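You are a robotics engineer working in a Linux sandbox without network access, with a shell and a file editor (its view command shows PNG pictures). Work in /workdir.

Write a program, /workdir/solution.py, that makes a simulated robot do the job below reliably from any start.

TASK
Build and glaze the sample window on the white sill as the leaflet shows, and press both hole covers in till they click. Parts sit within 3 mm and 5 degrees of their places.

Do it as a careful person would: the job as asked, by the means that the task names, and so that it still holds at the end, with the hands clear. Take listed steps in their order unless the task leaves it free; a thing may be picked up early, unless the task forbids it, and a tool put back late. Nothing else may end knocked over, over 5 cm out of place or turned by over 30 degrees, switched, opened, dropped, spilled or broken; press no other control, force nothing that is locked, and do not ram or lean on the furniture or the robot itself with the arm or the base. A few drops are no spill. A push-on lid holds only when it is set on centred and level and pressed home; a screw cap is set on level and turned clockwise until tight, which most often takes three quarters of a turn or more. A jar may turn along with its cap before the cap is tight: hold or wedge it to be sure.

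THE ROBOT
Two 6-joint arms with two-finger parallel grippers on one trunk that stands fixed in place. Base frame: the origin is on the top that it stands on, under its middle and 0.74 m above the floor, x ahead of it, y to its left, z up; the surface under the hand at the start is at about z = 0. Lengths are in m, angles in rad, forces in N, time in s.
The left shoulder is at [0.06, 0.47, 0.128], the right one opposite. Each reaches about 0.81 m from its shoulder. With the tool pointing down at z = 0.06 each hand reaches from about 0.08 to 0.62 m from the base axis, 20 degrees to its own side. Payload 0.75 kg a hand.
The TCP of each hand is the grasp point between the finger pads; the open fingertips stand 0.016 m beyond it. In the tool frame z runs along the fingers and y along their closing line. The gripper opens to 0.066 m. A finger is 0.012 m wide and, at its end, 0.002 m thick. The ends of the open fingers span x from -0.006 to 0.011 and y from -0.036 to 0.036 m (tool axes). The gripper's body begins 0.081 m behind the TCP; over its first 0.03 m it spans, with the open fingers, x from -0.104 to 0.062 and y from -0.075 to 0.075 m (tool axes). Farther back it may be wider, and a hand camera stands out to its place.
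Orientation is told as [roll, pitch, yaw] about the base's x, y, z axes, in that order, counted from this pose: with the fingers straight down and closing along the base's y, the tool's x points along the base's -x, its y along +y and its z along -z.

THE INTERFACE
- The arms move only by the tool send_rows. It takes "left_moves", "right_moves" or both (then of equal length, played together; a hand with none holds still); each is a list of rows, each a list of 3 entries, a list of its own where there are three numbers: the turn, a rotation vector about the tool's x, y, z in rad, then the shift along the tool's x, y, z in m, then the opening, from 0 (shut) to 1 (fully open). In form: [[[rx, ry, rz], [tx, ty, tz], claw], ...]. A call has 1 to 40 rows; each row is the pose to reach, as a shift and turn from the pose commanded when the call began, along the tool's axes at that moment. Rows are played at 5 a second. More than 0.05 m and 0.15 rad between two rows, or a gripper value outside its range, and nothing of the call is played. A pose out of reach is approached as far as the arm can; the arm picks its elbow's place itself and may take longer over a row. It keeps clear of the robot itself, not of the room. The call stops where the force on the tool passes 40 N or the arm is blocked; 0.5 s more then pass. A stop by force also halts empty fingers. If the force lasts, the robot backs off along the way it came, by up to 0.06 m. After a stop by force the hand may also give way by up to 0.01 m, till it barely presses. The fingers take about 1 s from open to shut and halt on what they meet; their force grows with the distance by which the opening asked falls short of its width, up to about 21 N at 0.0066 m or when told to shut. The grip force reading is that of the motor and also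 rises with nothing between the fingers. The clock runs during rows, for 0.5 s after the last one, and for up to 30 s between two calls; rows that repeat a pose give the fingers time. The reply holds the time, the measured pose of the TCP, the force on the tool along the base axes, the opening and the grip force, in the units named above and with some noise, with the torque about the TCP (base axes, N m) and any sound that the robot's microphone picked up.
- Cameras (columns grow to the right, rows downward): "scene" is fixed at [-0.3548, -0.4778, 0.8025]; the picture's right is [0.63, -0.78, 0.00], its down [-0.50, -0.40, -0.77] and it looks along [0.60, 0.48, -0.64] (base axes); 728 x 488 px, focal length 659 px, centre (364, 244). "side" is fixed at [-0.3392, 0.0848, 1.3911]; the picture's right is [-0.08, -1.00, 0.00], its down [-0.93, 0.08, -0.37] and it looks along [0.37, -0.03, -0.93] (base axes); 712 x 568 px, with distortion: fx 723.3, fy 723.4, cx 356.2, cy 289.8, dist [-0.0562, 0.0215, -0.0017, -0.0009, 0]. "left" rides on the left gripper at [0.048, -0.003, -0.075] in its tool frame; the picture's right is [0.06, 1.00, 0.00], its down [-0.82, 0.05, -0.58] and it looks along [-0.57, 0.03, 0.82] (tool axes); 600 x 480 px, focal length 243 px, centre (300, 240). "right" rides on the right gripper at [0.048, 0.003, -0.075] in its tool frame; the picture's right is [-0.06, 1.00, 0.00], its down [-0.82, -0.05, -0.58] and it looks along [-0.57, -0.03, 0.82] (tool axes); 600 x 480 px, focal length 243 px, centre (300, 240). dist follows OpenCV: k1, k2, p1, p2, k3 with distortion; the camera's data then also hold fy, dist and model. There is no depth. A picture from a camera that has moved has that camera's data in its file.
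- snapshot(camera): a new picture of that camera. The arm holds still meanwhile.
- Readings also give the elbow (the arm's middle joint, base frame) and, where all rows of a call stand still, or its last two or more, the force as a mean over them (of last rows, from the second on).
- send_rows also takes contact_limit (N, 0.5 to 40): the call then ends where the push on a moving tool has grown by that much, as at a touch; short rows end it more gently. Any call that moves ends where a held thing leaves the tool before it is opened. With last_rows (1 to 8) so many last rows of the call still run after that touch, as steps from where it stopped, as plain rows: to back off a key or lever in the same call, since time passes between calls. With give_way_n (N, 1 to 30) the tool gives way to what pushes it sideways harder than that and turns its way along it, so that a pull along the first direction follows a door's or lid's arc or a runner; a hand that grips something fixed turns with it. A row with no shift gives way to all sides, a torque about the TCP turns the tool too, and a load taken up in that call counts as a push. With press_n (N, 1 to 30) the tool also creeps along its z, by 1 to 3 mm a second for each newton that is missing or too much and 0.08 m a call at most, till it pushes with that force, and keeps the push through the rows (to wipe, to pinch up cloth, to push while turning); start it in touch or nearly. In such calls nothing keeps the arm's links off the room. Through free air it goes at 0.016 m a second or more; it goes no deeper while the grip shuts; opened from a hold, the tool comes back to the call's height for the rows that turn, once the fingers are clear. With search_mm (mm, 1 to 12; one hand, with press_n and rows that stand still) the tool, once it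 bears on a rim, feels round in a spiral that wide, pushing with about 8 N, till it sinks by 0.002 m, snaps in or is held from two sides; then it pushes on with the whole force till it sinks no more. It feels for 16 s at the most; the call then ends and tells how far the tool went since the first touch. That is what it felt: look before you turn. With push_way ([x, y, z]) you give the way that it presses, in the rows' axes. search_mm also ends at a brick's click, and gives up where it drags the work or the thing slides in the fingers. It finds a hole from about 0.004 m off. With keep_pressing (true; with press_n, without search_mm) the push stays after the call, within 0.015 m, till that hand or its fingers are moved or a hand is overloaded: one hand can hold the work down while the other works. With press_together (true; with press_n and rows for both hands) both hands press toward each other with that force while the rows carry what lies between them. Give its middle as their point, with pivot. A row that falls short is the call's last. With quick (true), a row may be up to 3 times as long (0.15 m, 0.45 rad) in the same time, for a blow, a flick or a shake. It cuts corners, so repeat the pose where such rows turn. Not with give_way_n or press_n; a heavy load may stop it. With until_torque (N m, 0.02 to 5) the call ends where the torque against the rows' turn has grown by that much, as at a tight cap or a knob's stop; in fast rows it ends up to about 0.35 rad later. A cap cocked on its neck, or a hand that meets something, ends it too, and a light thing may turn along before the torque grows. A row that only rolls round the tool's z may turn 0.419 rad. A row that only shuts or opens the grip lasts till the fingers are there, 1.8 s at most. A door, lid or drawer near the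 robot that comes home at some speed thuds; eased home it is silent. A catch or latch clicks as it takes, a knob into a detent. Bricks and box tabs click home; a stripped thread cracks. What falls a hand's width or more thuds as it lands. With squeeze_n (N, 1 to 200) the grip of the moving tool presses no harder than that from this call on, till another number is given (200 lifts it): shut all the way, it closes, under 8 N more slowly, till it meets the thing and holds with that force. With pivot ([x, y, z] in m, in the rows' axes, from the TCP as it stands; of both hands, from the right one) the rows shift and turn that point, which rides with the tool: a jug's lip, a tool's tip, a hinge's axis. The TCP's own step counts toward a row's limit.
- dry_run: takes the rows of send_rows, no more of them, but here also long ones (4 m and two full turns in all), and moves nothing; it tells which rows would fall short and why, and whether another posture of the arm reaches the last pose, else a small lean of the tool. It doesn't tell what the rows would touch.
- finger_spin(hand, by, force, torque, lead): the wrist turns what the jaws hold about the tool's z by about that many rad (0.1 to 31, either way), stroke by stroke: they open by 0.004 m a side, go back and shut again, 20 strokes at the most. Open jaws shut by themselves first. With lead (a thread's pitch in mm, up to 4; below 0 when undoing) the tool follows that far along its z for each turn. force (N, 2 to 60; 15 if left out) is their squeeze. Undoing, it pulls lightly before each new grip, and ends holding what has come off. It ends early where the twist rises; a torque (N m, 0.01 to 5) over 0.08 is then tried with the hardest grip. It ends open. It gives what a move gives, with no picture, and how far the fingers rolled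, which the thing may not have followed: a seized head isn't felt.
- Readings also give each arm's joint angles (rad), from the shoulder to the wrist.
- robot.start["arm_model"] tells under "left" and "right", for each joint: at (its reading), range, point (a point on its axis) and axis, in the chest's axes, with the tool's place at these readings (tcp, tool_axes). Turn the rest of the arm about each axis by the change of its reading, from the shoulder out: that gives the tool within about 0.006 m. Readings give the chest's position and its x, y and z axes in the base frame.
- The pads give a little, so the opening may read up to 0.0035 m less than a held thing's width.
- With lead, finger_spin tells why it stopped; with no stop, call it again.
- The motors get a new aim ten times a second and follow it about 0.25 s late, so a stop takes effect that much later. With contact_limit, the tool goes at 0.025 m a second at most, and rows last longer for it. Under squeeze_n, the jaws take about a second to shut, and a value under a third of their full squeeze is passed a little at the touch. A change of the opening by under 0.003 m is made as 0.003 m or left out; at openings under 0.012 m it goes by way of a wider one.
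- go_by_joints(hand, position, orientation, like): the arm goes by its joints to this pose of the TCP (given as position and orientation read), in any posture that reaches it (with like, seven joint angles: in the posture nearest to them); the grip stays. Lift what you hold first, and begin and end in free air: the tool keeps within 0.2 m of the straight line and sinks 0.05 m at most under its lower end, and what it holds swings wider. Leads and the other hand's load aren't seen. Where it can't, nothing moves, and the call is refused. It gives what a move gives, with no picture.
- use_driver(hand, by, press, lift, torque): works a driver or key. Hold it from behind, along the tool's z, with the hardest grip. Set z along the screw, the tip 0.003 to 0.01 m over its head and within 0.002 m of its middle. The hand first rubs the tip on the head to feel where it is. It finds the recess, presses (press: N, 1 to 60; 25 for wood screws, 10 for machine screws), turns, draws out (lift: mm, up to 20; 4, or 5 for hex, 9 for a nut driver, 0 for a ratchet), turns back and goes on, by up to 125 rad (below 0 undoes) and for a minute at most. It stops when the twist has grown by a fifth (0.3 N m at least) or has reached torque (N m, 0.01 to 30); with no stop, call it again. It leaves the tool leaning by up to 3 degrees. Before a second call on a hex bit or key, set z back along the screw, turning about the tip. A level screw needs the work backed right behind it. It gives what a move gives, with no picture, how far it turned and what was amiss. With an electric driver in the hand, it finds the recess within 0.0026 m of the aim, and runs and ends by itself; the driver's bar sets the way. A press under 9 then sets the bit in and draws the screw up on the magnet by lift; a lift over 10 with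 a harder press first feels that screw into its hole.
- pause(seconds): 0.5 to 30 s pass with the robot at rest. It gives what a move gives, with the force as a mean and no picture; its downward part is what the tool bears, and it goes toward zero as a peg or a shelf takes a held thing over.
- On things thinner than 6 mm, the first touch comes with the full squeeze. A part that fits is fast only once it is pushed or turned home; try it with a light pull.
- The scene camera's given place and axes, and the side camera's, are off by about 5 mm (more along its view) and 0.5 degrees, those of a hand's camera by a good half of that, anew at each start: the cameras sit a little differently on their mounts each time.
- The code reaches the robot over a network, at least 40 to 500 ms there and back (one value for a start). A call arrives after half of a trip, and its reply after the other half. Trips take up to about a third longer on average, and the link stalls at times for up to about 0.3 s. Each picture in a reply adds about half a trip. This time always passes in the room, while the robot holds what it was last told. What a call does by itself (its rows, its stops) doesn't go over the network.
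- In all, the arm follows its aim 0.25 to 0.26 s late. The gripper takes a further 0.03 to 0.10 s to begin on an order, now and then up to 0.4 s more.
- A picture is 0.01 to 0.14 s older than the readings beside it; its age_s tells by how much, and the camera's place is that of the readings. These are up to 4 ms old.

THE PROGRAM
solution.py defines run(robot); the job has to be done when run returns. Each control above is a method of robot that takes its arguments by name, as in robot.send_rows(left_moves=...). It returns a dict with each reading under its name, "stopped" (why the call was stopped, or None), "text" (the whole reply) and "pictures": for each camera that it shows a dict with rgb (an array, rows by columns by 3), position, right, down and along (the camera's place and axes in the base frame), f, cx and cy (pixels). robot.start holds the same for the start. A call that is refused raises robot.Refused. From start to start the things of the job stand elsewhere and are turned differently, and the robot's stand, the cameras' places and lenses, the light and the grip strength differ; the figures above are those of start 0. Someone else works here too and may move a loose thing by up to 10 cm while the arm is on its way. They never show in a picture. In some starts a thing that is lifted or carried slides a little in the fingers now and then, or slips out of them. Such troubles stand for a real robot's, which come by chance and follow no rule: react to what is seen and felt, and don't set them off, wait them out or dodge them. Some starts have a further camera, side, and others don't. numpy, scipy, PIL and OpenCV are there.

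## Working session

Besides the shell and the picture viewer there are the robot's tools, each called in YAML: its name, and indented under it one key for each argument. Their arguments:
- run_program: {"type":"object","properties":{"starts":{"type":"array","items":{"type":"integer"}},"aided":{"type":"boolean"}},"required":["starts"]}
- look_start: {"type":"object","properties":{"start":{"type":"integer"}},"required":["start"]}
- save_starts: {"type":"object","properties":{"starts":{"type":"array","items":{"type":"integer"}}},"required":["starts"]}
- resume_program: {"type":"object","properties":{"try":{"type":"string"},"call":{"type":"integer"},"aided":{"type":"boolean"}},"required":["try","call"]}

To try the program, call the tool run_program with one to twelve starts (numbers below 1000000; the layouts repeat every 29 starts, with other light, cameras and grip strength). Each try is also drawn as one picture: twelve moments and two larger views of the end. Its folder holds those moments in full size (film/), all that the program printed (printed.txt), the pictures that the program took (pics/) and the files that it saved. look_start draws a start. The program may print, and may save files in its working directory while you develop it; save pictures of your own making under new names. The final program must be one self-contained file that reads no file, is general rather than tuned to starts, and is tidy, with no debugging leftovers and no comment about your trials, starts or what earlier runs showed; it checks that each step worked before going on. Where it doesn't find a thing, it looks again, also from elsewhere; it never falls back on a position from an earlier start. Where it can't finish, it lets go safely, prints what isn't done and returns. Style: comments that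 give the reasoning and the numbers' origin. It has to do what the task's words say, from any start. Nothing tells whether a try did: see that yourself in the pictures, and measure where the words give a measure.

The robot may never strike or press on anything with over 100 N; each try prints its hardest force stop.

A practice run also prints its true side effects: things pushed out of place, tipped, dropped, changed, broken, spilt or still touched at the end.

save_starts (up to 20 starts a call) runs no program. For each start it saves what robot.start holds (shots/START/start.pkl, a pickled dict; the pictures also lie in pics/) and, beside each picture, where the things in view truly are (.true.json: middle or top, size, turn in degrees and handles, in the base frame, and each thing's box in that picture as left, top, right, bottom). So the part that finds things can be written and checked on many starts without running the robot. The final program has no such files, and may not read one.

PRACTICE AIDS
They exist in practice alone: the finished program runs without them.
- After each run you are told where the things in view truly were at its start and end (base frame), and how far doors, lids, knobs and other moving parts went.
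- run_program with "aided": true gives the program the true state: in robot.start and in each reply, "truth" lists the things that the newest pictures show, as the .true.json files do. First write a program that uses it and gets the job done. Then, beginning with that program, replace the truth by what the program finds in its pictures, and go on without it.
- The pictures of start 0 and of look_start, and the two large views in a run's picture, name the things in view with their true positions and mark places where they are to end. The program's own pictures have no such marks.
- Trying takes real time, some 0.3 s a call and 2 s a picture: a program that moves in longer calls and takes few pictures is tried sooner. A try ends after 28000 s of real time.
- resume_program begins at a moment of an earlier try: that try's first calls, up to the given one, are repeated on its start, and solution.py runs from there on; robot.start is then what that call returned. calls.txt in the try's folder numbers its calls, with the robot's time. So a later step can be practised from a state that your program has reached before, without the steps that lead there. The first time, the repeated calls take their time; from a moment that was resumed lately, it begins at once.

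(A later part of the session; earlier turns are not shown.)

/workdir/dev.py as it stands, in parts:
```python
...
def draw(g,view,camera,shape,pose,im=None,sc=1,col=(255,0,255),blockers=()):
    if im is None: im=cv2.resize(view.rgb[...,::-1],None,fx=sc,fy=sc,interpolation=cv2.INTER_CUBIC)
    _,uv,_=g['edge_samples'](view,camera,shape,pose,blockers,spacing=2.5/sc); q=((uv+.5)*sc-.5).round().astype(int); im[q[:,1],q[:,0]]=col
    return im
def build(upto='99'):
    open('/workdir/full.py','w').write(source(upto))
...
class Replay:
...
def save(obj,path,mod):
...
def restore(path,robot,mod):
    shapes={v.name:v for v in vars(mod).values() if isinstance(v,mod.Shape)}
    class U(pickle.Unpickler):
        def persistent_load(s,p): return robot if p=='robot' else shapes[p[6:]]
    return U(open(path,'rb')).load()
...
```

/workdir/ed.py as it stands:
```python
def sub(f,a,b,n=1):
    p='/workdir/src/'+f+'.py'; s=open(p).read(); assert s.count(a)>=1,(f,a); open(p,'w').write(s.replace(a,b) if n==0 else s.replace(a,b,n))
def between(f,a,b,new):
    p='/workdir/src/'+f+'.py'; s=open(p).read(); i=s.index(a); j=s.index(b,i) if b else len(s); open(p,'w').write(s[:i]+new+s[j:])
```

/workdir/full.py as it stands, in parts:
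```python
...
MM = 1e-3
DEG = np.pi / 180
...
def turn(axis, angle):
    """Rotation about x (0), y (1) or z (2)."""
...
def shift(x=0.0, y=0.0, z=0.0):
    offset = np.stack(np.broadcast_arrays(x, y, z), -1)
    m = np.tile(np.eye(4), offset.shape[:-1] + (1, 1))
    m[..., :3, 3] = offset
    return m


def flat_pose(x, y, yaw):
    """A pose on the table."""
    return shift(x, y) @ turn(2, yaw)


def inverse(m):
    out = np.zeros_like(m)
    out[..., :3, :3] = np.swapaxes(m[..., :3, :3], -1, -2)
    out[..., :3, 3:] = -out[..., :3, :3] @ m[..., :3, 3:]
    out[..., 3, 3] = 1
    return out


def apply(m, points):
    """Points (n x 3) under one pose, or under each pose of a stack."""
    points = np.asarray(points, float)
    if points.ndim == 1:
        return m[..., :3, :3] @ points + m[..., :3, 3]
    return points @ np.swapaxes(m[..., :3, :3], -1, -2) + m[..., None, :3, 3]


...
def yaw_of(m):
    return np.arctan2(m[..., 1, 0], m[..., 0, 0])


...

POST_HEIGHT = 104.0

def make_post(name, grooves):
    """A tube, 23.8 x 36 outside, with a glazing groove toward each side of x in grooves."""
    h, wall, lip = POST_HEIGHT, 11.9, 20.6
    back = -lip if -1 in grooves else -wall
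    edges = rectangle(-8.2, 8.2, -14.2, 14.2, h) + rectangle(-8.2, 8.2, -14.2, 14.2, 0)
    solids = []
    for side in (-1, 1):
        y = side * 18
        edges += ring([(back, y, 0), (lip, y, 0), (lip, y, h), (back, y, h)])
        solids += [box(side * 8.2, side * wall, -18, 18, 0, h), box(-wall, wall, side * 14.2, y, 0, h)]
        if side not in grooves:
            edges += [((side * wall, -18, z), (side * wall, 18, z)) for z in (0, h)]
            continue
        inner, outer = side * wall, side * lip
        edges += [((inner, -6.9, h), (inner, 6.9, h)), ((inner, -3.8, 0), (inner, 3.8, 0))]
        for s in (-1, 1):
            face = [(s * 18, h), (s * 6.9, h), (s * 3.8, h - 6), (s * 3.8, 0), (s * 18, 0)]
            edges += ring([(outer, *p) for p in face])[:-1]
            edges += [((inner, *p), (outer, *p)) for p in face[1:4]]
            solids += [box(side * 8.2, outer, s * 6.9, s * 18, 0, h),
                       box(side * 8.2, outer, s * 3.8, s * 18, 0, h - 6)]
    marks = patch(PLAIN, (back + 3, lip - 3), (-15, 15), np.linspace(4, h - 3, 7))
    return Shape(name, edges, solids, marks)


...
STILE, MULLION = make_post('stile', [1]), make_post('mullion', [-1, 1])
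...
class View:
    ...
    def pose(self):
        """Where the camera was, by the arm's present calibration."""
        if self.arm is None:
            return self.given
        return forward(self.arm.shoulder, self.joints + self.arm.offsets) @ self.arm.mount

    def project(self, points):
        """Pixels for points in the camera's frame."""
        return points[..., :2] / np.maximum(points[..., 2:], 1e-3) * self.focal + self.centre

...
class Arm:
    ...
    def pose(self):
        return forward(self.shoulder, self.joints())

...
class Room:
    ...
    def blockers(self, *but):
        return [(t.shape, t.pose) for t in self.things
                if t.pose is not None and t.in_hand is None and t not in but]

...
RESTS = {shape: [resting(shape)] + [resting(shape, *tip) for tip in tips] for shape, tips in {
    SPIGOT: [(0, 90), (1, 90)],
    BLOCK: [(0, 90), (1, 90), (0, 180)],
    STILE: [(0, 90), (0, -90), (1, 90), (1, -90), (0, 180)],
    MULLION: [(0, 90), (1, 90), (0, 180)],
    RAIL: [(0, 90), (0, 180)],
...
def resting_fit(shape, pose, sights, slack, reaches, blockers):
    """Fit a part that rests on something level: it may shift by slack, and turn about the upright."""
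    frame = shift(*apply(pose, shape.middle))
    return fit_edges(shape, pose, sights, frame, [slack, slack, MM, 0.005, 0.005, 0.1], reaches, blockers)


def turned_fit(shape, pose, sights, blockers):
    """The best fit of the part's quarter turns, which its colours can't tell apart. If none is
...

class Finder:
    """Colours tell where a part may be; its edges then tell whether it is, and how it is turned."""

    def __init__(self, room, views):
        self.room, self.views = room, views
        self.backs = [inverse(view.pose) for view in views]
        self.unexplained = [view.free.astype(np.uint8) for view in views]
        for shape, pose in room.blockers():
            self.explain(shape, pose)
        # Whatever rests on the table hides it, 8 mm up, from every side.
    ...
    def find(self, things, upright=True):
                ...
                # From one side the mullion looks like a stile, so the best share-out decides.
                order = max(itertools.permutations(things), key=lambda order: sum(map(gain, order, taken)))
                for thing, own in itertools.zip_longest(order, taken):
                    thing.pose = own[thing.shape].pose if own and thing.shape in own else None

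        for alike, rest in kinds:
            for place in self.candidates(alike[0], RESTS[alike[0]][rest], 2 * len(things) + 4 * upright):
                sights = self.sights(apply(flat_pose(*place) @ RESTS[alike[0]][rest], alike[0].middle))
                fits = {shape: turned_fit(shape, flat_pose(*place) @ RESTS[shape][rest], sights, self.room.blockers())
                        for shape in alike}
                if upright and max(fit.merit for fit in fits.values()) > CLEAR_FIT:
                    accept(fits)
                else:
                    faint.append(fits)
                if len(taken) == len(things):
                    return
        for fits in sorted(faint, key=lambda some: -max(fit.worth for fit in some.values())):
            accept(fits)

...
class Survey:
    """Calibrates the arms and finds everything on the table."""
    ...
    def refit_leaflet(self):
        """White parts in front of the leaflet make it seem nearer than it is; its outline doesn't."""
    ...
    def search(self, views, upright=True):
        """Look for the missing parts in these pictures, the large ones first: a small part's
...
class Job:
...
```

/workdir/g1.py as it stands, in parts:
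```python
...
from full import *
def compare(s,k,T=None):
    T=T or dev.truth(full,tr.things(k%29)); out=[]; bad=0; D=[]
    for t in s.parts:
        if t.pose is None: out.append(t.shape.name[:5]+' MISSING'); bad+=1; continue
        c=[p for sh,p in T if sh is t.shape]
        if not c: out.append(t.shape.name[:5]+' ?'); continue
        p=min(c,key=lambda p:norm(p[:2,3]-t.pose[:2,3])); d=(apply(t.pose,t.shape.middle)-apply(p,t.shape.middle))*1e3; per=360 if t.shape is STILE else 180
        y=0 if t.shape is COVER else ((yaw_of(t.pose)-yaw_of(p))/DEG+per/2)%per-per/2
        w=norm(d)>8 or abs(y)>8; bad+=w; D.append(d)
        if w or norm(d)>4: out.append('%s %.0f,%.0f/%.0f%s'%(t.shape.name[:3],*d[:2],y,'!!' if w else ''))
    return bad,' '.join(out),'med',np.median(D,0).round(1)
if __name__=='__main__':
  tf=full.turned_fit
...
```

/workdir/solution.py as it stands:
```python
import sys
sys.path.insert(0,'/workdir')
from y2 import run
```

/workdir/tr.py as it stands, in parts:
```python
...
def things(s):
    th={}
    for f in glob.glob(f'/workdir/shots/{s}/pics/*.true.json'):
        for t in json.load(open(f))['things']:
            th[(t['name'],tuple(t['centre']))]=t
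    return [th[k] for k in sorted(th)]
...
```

```bash
cd /workdir; export OMP_NUM_THREADS=1; cat > r2.py <<'E'
import dev; dev.build()
import full,sys,tr
from full import *
o=dev.restore('runs/037_start9/survey.pkl',None,full); room=o.room; room.things=room.things[:1]
s=Survey(room); s.jig.pose=o.jig.pose; s.leaflet.pose=o.leaflet.pose; s.views=o.views; s.refit_leaflet()
L=[]; tf=full.turned_fit
def c(shape,pose,sights,bl):
    r=tf(shape,pose,sights,bl)
    if shape in(STILE,MULLION): L.append((shape,r,sights,bl))
    return r
full.turned_fit=c; s.search(o.views)
ims=[]
for i in range(0,6,2):
    (_,a,S,bl),(_,b,_,_)=L[i:i+2]
    c1=resting_fit(MULLION,a.pose,S,2*MM,(3,2,2),bl)
    print(yaw_of(a.pose)/DEG,yaw_of(b.pose)/DEG,a.gain,b.gain,'mullion from stile',c1.gain,c1.support,a.pose[:3,3],b.pose[:3,3])
    if i in(0,4):
      for r,sh in((a,STILE),(b,MULLION)):
        row=[]
        for v,cam in S:
            im=dev.draw(vars(full),v,cam,sh,r.pose,sc=3,blockers=bl); u=(v.project(apply(inverse(cam)@r.pose,sh.middle))*3).astype(int)
            im=cv2.copyMakeBorder(im,200,200,200,200,0); row.append(im[u[1]:u[1]+400,u[0]:u[0]+400])
        ims.append(np.hstack(row+[np.zeros((400,400,3),np.uint8)]*(4-len(row))))
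cv2.imwrite('v/a.png',np.vstack(ims))
E
timeout 300 python r2.py
```

```text
-175.61689036741188 -175.65943197366548 324.1700354120703 188.9598036156503 mullion from stile 349.15611685015665 0.8000148896163676 [0.38 0.2  0.  ] [0.38 0.2  0.  ]
-16.15740031984519 -15.977800359401176 215.4358713139209 68.95043563487448 mullion from stile 23.476129046331835 0.37041268635507846 [0.41 0.02 0.  ] [0.41 0.01 0.  ]
-169.78153276270302 10.484348513345742 199.33499374150446 128.22017782076426 mullion from stile 126.6128930751249 0.5950824849997128 [ 0.33 -0.28  0.  ] [ 0.33 -0.28  0.  ]
```

View /workdir/v/a.png

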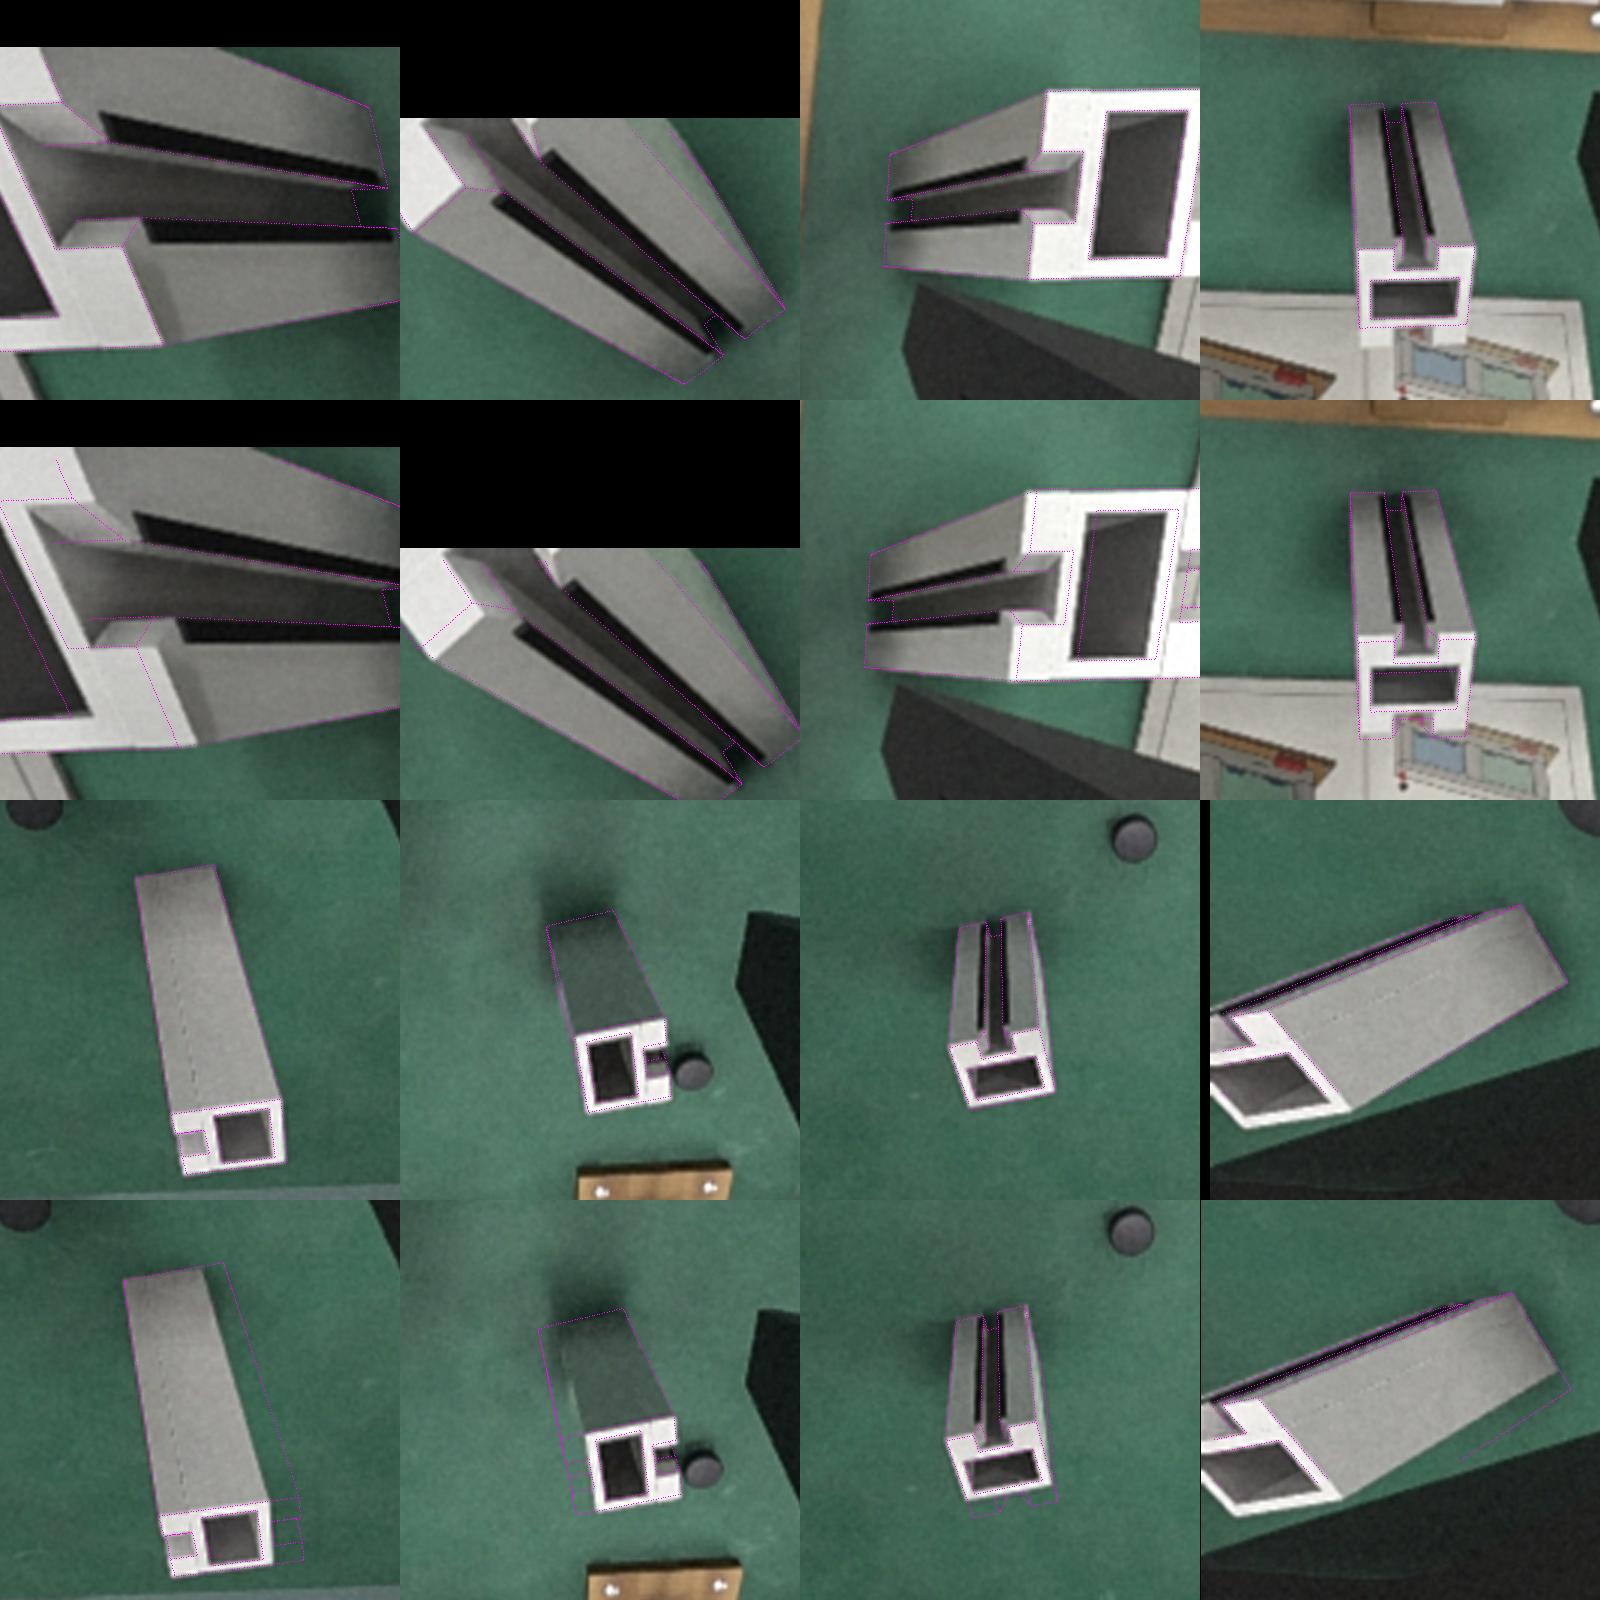

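```bash
cd /workdir; export OMP_NUM_THREADS=1; python - <<'E'
from ed import *
sub('65_find',"""                fits = {shape: turned_fit(shape, flat_pose(*place) @ RESTS[shape][rest], sights, self.room.blockers())
                        for shape in alike}
""","""                fits = alike_fits(alike, flat_pose(*place), rest, sights, self.room.blockers())
""")
sub('65_find',"""class Finder:
""","""def alike_fits(shapes, place, rest, sights, blockers):
    \"\"\"A fit for each shape. The stile and the mullion are the same tube, so that each is also
    tried where the other fitted: else chance, not the second groove, might decide between them.\"\"\"
    fits = {shape: turned_fit(shape, place @ RESTS[shape][rest], sights, blockers) for shape in shapes}
    for (shape, own), (_, other) in itertools.permutations(list(fits.items()), 2):
        crossed = [resting_fit(shape, other.pose @ turn(2, angle), sights, 2 * MM, (3, 2, 2), blockers)
                   for angle in (0, np.pi)]
        fits[shape] = max([own] + crossed, key=lambda fit: fit.gain)
    return fits


class Finder:
""")
E
python -c "import dev; dev.build()"
cat > sv2.py <<'E'
import sys,dev,full,os
from full import *
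for run in sys.argv[1:]:
    if os.path.exists('/workdir/runs/%s/survey.pkl'%run): continue
    robot=dev.Replay('/workdir/runs/'+run); job=Job(robot); s=job.survey
    def stop(): raise dev.End('ok')
    s.refit_leaflet=stop
    try: s.run()
    except (dev.End,Trouble) as e: print(run,e,len(s.views),flush=True)
    del s.refit_leaflet
    if len(s.views)>15: dev.save(s,'/workdir/runs/%s/survey.pkl'%run,full)
E
R=$(ls runs | grep -E "^03[0-47]"); A=$(echo "$R" | awk 'NR%2'); B=$(echo "$R" | awk 'NR%2==0')
(timeout 560 python sv2.py $A > /tmp/a.txt 2>&1 &  timeout 560 python sv2.py $B > /tmp/b.txt 2>&1; wait); cat /tmp/a.txt /tmp/b.txt | tr '\n' ';'
```

```text
030_start16 ok 26;030_start18 ok 26;031_start19 ok 26;031_start21 ok 26;031_start23 ok 26;031_start25 ok 26;032_start0 ok 26;032_start12 ok 26;032_start23 ok 26;032_start28 ok 26;033_start18 ok 26;033_start7 ok 26;034_start4 ok 26;034_start8 ok 26;037_start11 ok 26;037_start14 ok 26;030_start17 ok 26;030_start5 ok 26;031_start20 ok 26;031_start22 ok 26;031_start24 ok 26;031_start26 ok 26;032_start1 ok 26;032_start2 ok 26;032_start27 ok 26;032_start7 ok 26;033_start28 ok 26;034_start3 ok 26;034_start6 ok 26;037_start10 ok 26;037_start13 ok 26;037_start15 ok 26;
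```

```bash
cd /workdir; export OMP_NUM_THREADS=1; cat > g8.py <<'E'
# survey regression with the posts' margins
import dev,full,tr,sys,time,glob
from full import *
src=open('g1.py').read(); exec(src[src.index('def compare'):src.index('if __name__')])
af=full.alike_fits; L=[]
def c(shapes,*a):
    r=af(shapes,*a)
    if len(shapes)==2 and max(f.merit for f in r.values())>.42: L.append('%+.0f(%.2f)'%(r[MULLION].gain-r[STILE].gain,r[MULLION].support-r[STILE].support))
    return r
full.alike_fits=c
for f in sys.argv[1:]:
    k=int(f.split('start')[1].split('/')[0]); o=dev.restore(f,None,full); room=o.room; room.things=room.things[:1]; L.clear()
    s=Survey(room); s.jig.pose=o.jig.pose; s.leaflet.pose=o.leaflet.pose; s.views=o.views; s.refit_leaflet(); t=time.time(); s.search(o.views)
    b,txt,_,_=compare(s,k); print(f[5:-11],'%.0fs'%(time.time()-t),'bad',b,[w for w in txt.split(' ') if '!!' in w or 'MISS' in w] or '',*L,flush=True)
E
R=$(ls runs/*/survey.pkl); A=$(echo "$R" | awk 'NR%2'); B=$(echo "$R" | awk 'NR%2==0')
(timeout 570 python g8.py $A > /tmp/a.txt 2>&1 &  timeout 570 python g8.py $B > /tmp/b.txt 2>&1; wait); cat /tmp/a.txt /tmp/b.txt
```

```text
028_start0 9s bad 0  +68(0.11) -152(-0.30) -62(-0.31)
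028_start13 9s bad 0  +60(0.05) -33(-0.07) -115(-0.23)
028_start15 10s bad 0  -76(-0.18) -41(-0.10) +47(0.10)
028_start5 8s bad 0  -125(-0.27) +53(0.04) -77(-0.20)
030_start16 25s bad 0  +41(0.06) -24(-0.06) -86(-0.29) -23(-0.06) -23(-0.06) -42(-0.08) -23(-0.06)
030_start18 9s bad 0  -197(-0.32) +46(0.03) -117(-0.16)
031_start19 8s bad 0  -276(-0.47) -80(-0.23) +54(0.11)
031_start21 10s bad 3 ['6,6/-0!!', '6,7/-0!!', '7,5/1!!'] -57(-0.14) -146(-0.36) +30(0.02)
031_start23 11s bad 1 ['-2,-0/180!!'] +34(0.02) -158(-0.36) -35(-0.15)
031_start25 9s bad 0  -85(-0.25) +33(0.06) -92(-0.29)
032_start0 9s bad 0  +63(0.07) -151(-0.32) -70(-0.34)
032_start12 13s bad 0  +88(0.18) -88(-0.23) -92(-0.16)
032_start23 11s bad 0  +32(0.02) -159(-0.35) -34(-0.16)
032_start28 9s bad 0  -17(-0.04) -101(-0.24) +29(0.03)
033_start18 9s bad 0  +48(0.04) -173(-0.28) -123(-0.17)
033_start7 10s bad 2 ['-85,121/-121!!', '72,-120/-58!!'] -66(-0.15) -56(-0.13) -205(-0.39)
034_start4 10s bad 15 ['10,1/-1!!', '12,2/0!!', '12,1/1!!', '9,0/0!!', '10,1/-0!!', '9,0/0!!', '10,-0/-0!!', '10,0/1!!', '13,1/0!!', '9,1/-0!!', '9,2/0!!', '9,1/0!!', '10,-1/1!!', '11,-1/0!!', '11,-0/0!!'] +73(0.06) -93(-0.26) -83(-0.15)
034_start8 8s bad 0  -111(-0.34) +57(0.03) -71(-0.16)
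037_start11 7s bad 0  +45(0.07) -102(-0.25) -57(-0.28)
037_start14 9s bad 2 ['7,-3/-1!!', '7,-5/-1!!'] -54(-0.13) -149(-0.27) +33(0.07)
037_start9 9s bad 0  +25(0.01) -146(-0.34) -74(-0.19)
028_start10 8s bad 0  -117(-0.34) -59(-0.14) +54(0.07)
028_start14 11s bad 1 ['7,-5/-1!!'] -62(-0.15) -139(-0.26) +17(0.02)
028_start2 12s bad 6 ['5,6/2!!', '-8,-3/0!!', '-8,1/1!!', '-7,4/1!!', '-9,4/1!!', '-9,5/1!!'] -67(-0.12) +45(0.06) -89(-0.24)
028_start8 8s bad 0  -160(-0.42) +64(0.04) -60(-0.15)
030_start17 7s bad 2 ['-7,5/1!!', '-8,1/0!!'] -44(-0.13) -60(-0.21) +21(0.03)
030_start5 8s bad 0  -124(-0.27) +51(0.04) -73(-0.19)
031_start20 9s bad 0  +45(0.04) -91(-0.22) -45(-0.10)
031_start22 9s bad 7 ['11,4/-0!!', '10,-1/-0!!', '8,0/-2!!', '9,3/1!!', '10,3/1!!', '9,1/0!!', '10,2/0!!'] +18(0.01) -166(-0.43) -71(-0.18)
031_start24 8s bad 0  +50(0.06) -41(-0.11) -67(-0.17)
031_start26 10s bad 0  +47(0.09) -45(-0.16) -49(-0.14)
032_start1 11s bad 0  +22(0.04) -43(-0.17) -92(-0.23)
032_start2 11s bad 5 ['-8,-2/1!!', '-8,1/1!!', '-7,4/1!!', '-9,4/1!!', '-9,4/1!!'] -72(-0.12) +47(0.06) -88(-0.23)
032_start27 11s bad 0  +9(-0.02) -131(-0.36) -49(-0.12)
032_start7 9s bad 0  +38(0.02) -59(-0.13) -200(-0.40)
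033_start28 10s bad 0  -16(-0.04) +41(0.04) -109(-0.26)
034_start3 8s bad 0  +42(0.06) -76(-0.19) -33(-0.24)
034_start6 28s bad 8 ['9,-1/-1!!', '9,-1/0!!', '8,-2/-1!!', '10,-1/0!!', '9,-4/-0!!', '9,-3/-1!!', '8,-2/-0!!', '8,-2/0!!'] +84(0.09) -96(-0.18) -29(-0.08) -95(-0.17) -96(-0.18) -91(-0.21)
037_start10 9s bad 0  -128(-0.34) -62(-0.15) +60(0.09)
037_start13 11s bad 0  +57(0.04) -35(-0.07) -108(-0.20)
037_start15 9s bad 0  -102(-0.28) -40(-0.10) +51(0.11)
```

```bash
cd /workdir; export OMP_NUM_THREADS=1; cat > r2.py <<'E'
import dev; dev.build()
import full,sys,tr
from full import *
o=dev.restore('runs/%s/survey.pkl'%sys.argv[1],None,full); room=o.room; room.things=room.things[:1]
s=Survey(room); s.jig.pose=o.jig.pose; s.leaflet.pose=o.leaflet.pose; s.views=o.views; s.refit_leaflet()
L=[]; af=full.alike_fits
def c(shapes,place,rest,sights,bl):
    r=af(shapes,place,rest,sights,bl)
    if len(shapes)==2 and max(f.merit for f in r.values())>.42: L.append((r,sights,bl))
    return r
full.alike_fits=c; s.search(o.views)
ims=[]
for i in map(int,sys.argv[2:]):
    R,S,bl=L[i]
    for sh,r in R.items():
        row=[]; print(sh.name,r.pose[:3,3]*1e3,yaw_of(r.pose)/DEG,r.gain,r.support)
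        for v,cam in S:
            im=dev.draw(vars(full),v,cam,sh,r.pose,sc=3,blockers=bl); u=(v.project(apply(inverse(cam)@r.pose,sh.middle))*3).astype(int)
            im=cv2.copyMakeBorder(im,200,200,200,200,0); row.append(im[u[1]:u[1]+400,u[0]:u[0]+400])
        ims.append(np.hstack(row+[np.zeros((400,400,3),np.uint8)]*(4-len(row))))
cv2.imwrite('v/a.png',np.vstack(ims))
E
timeout 300 python r2.py 033_start7 0; grep -E "MISTAK|PLAN (left|right) stile|PLAN mull" runs/033_start7/spy.txt | cut -c1-150
```

```text
stile [ 431.65 -105.24    1.37] -16.345212152571037 115.28045118717267 0.6051343870375278
mullion [ 444.52 -107.36   -2.04] 79.11969498245244 49.67873644731134 0.4521057521335315
302 PLAN left stile right from [ 436. -106.   53.] tilt 0/0 w 36 pad [0.0 0.0 66.0] cost 2.6 [236. -30.] (1s, t=310)
304 PLAN left stile right from [ 444. -108.   54.] tilt 0/0 w 36 pad [0.0 0.0 66.0] cost 2.6 [236. -30.] (1s, t=313)
322 PLAN left stile left from [240. -30.  53.] tilt 0/0 w 36 pad [0.0 0.0 66.0] cost 0.0 direct (0s, t=327)
325 MISTAKEN stile [280.9 -199.4 1.2 -0.2 0.1 105.9]
325 PLAN left stile right from [ 516. -225.   55.] tilt -15/-15 w 36 pad [0.0 0.0 66.0] cost 2.6 [ 90. 116.] (0s, t=333)
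344 PLAN left stile left from [ 89. 120.  52.] tilt 0/0 w 36 pad [0.0 0.0 66.0] cost 0.0 direct (0s, t=351)
369 PLAN right stile right from [ 288. -279.   53.] tilt 0/0 w 36 pad [0.0 0.0 66.0] cost 0.0 direct (0s, t=380)
394 PLAN mullion left from [236. -30.  53.] tilt -0/-0 w 36 pad [0.0 0.0 66.0] cost 0.0 direct (0s, t=410)
```

View /workdir/v/a.png

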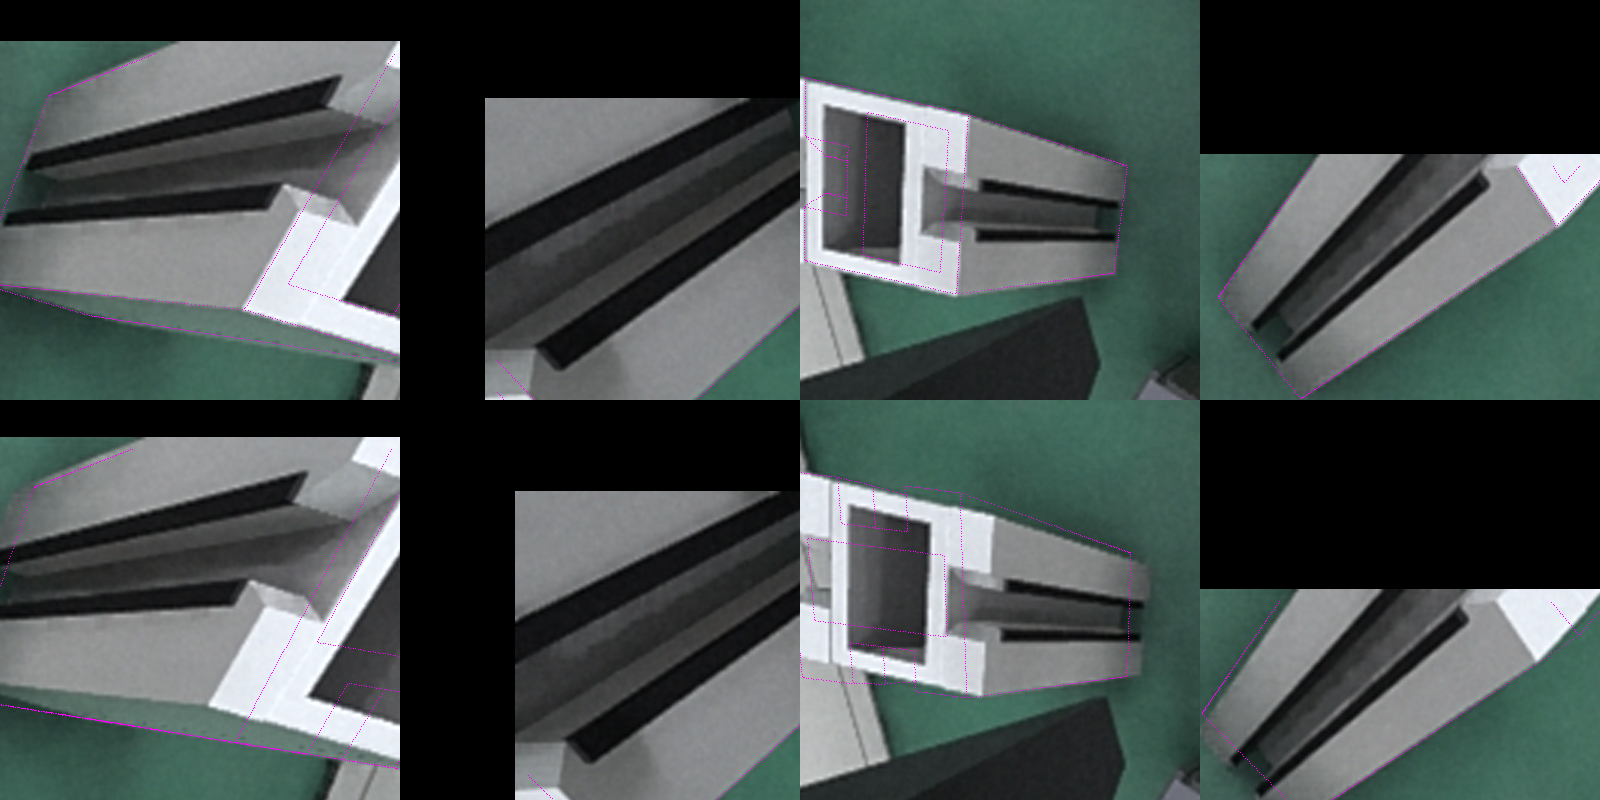

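```bash
cd /workdir; export OMP_NUM_THREADS=1; python - <<'E'
from ed import *
between('65_find','def alike_fits','class Finder:','''def alike_fits(shapes, place, rest, sights, blockers):
    """A fit for each shape. The stile and the mullion are the same tube, and from one side a
    groove's face passes for a stile's back. So each is also tried where either one fitted, both
    ways round and a groove's depth along: else chance might decide between them."""
    fits = {shape: turned_fit(shape, place @ RESTS[shape][rest], sights, blockers) for shape in shapes}
    starts = [fit.pose @ shift(along * GROOVE_DEPTH * MM) @ turn(2, angle) for fit in fits.values()
              for along in (-1, 0, 1) for angle in (0, np.pi) if fit.support > 0.35 and rest == 0]
    for shape in set(shapes) & {STILE, MULLION}:
        others = [resting_fit(shape, start, sights, 3 * MM, (5, 3, 2, 2), blockers) for start in starts]
        fits[shape] = max([fits[shape]] + others, key=lambda fit: fit.gain)
    return fits


''')
sub('20_shapes','POST_HEIGHT = 104.0','POST_HEIGHT, GROOVE_DEPTH = 104.0, 8.7')
sub('20_shapes','h, wall, lip = POST_HEIGHT, 11.9, 20.6','h, wall, lip = POST_HEIGHT, 11.9, 11.9 + GROOVE_DEPTH')
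E
cat ed.py; python -c "import dev; dev.build()"; grep -n -A3 "^class Finder" full.py
sed -i "s/w=norm(d)>8 or abs(y)>8/w=norm(d)>16 or abs(y)>8/" g1.py
R=$(ls runs/*/survey.pkl); A=$(echo "$R" | awk 'NR%2'); B=$(echo "$R" | awk 'NR%2==0')
(timeout 570 python g8.py $A > /tmp/a.txt 2>&1 &  timeout 570 python g8.py $B > /tmp/b.txt 2>&1; wait); cat /tmp/a.txt /tmp/b.txt | sed 's/_start/_/; s/([^)]*)//g' | tr '\n' '|'
```

```text
def sub(f,a,b,n=1):
    p='/workdir/src/'+f+'.py'; s=open(p).read(); assert s.count(a)>=1,(f,a); open(p,'w').write(s.replace(a,b) if n==0 else s.replace(a,b,n))
def between(f,a,b,new):
    p='/workdir/src/'+f+'.py'; s=open(p).read(); i=s.index(a); j=s.index(b,i) if b else len(s); open(p,'w').write(s[:i]+new+s[j:])
1374:class Finder:
1375-    """Colours tell where a part may be; its edges then tell whether it is, and how it is turned."""
1376-
1377-    def __init__(self, room, views):
028_0 10s bad 0  +68 -152 -64|028_13 12s bad 0  +60 -32 -115|028_15 11s bad 0  -101 -41 +47|028_5 10s bad 0  -125 +54 -78|030_16 29s bad 0  +40 -24 -87 -22 -24 -23 -24|030_18 12s bad 0  -197 +45 -116|031_19 11s bad 0  -276 -80 +54|031_21 12s bad 0  -57 -140 +31|031_23 12s bad 1 ['-2,-0/180!!'] +36 -157 -37|031_25 11s bad 0  -86 +31 -84|032_0 11s bad 0  +64 -150 -69|032_12 14s bad 0  +88 -88 -96|032_23 12s bad 0  +34 -153 -36|032_28 11s bad 0  -17 -101 +29|033_18 11s bad 0  +48 -172 -122|033_7 12s bad 0  +36 -55 -183|034_4 11s bad 0  +72 -92 -81|034_8 9s bad 0  -113 +57 -85|037_11 9s bad 0  +45 -92 -57|037_14 11s bad 0  -54 -141 +32|037_9 10s bad 0  +25 -145 -74|028_10 10s bad 0  -112 -59 +54|028_14 13s bad 0  -64 -133 +18|028_2 14s bad 0  -74 +45 -88|028_8 10s bad 0  -160 +64 -66|030_17 9s bad 0  -45 -61 +21|030_5 10s bad 0  -124 +52 -73|031_20 11s bad 0  +44 -90 -46|031_22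 11s bad 0  +18 -161 -71|031_24 10s bad 0  +50 -41 -67|031_26 11s bad 0  +47 -45 -49|032_1 12s bad 0  +23 -44 -92|032_2 13s bad 0  -74 +47 -88|032_27 13s bad 0  +33 -128 -92|032_7 10s bad 0  +38 -58 -197|033_28 12s bad 0  -16 +40 -109|034_3 8s bad 0  +42 -77 -33|034_6 31s bad 0  +84 -96 -28 -97 -97 -90|037_10 9s bad 0  -128 -62 +60|037_13 12s bad 0  +57 -31 -108|037_15 10s bad 0  -102 -42 +50|
```

```bash
cd /workdir; export OMP_NUM_THREADS=1; timeout 300 python r2.py 031_start23 2; cat > q4.py <<'E'
import dev,full,glob,sys
from full import *
R={STILE:[],MULLION:[]}
for f in sorted(glob.glob('/tmp/q1_*.pkl')):
    for n,view,cam,shape,pose,bl in dev.restore(f,None,full):
        if shape not in R: continue
        S=[(view,cam)]; w={sh:max((resting_fit(sh,pose@turn(2,a),S,2*MM,(3,2,2),bl) for a in(0,np.pi)),key=lambda f:f.worth) for sh in R}
        R[shape].append(w[MULLION].worth/w[STILE].worth)
for k,v in R.items(): print(k.name,np.sort(v))
E
python q4.py
```

```text
stile [ 319.67 -527.63    2.26] -0.3330366362659643 127.33262389195471 0.7150283147217674
mullion [ 319.52 -527.67    2.35] 179.41556299825803 90.50380407925775 0.5661251409515095
stile [-0.14  0.08  0.11  0.12  0.24  0.28  0.28  0.3   0.31  0.32  0.35  0.36  0.59  0.66  0.66  0.67  0.68  0.69  0.7   0.72  0.74  0.76  0.77  0.79]
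mullion [1.08 1.15 1.15 1.17 1.19 1.2  1.21 1.31]
```

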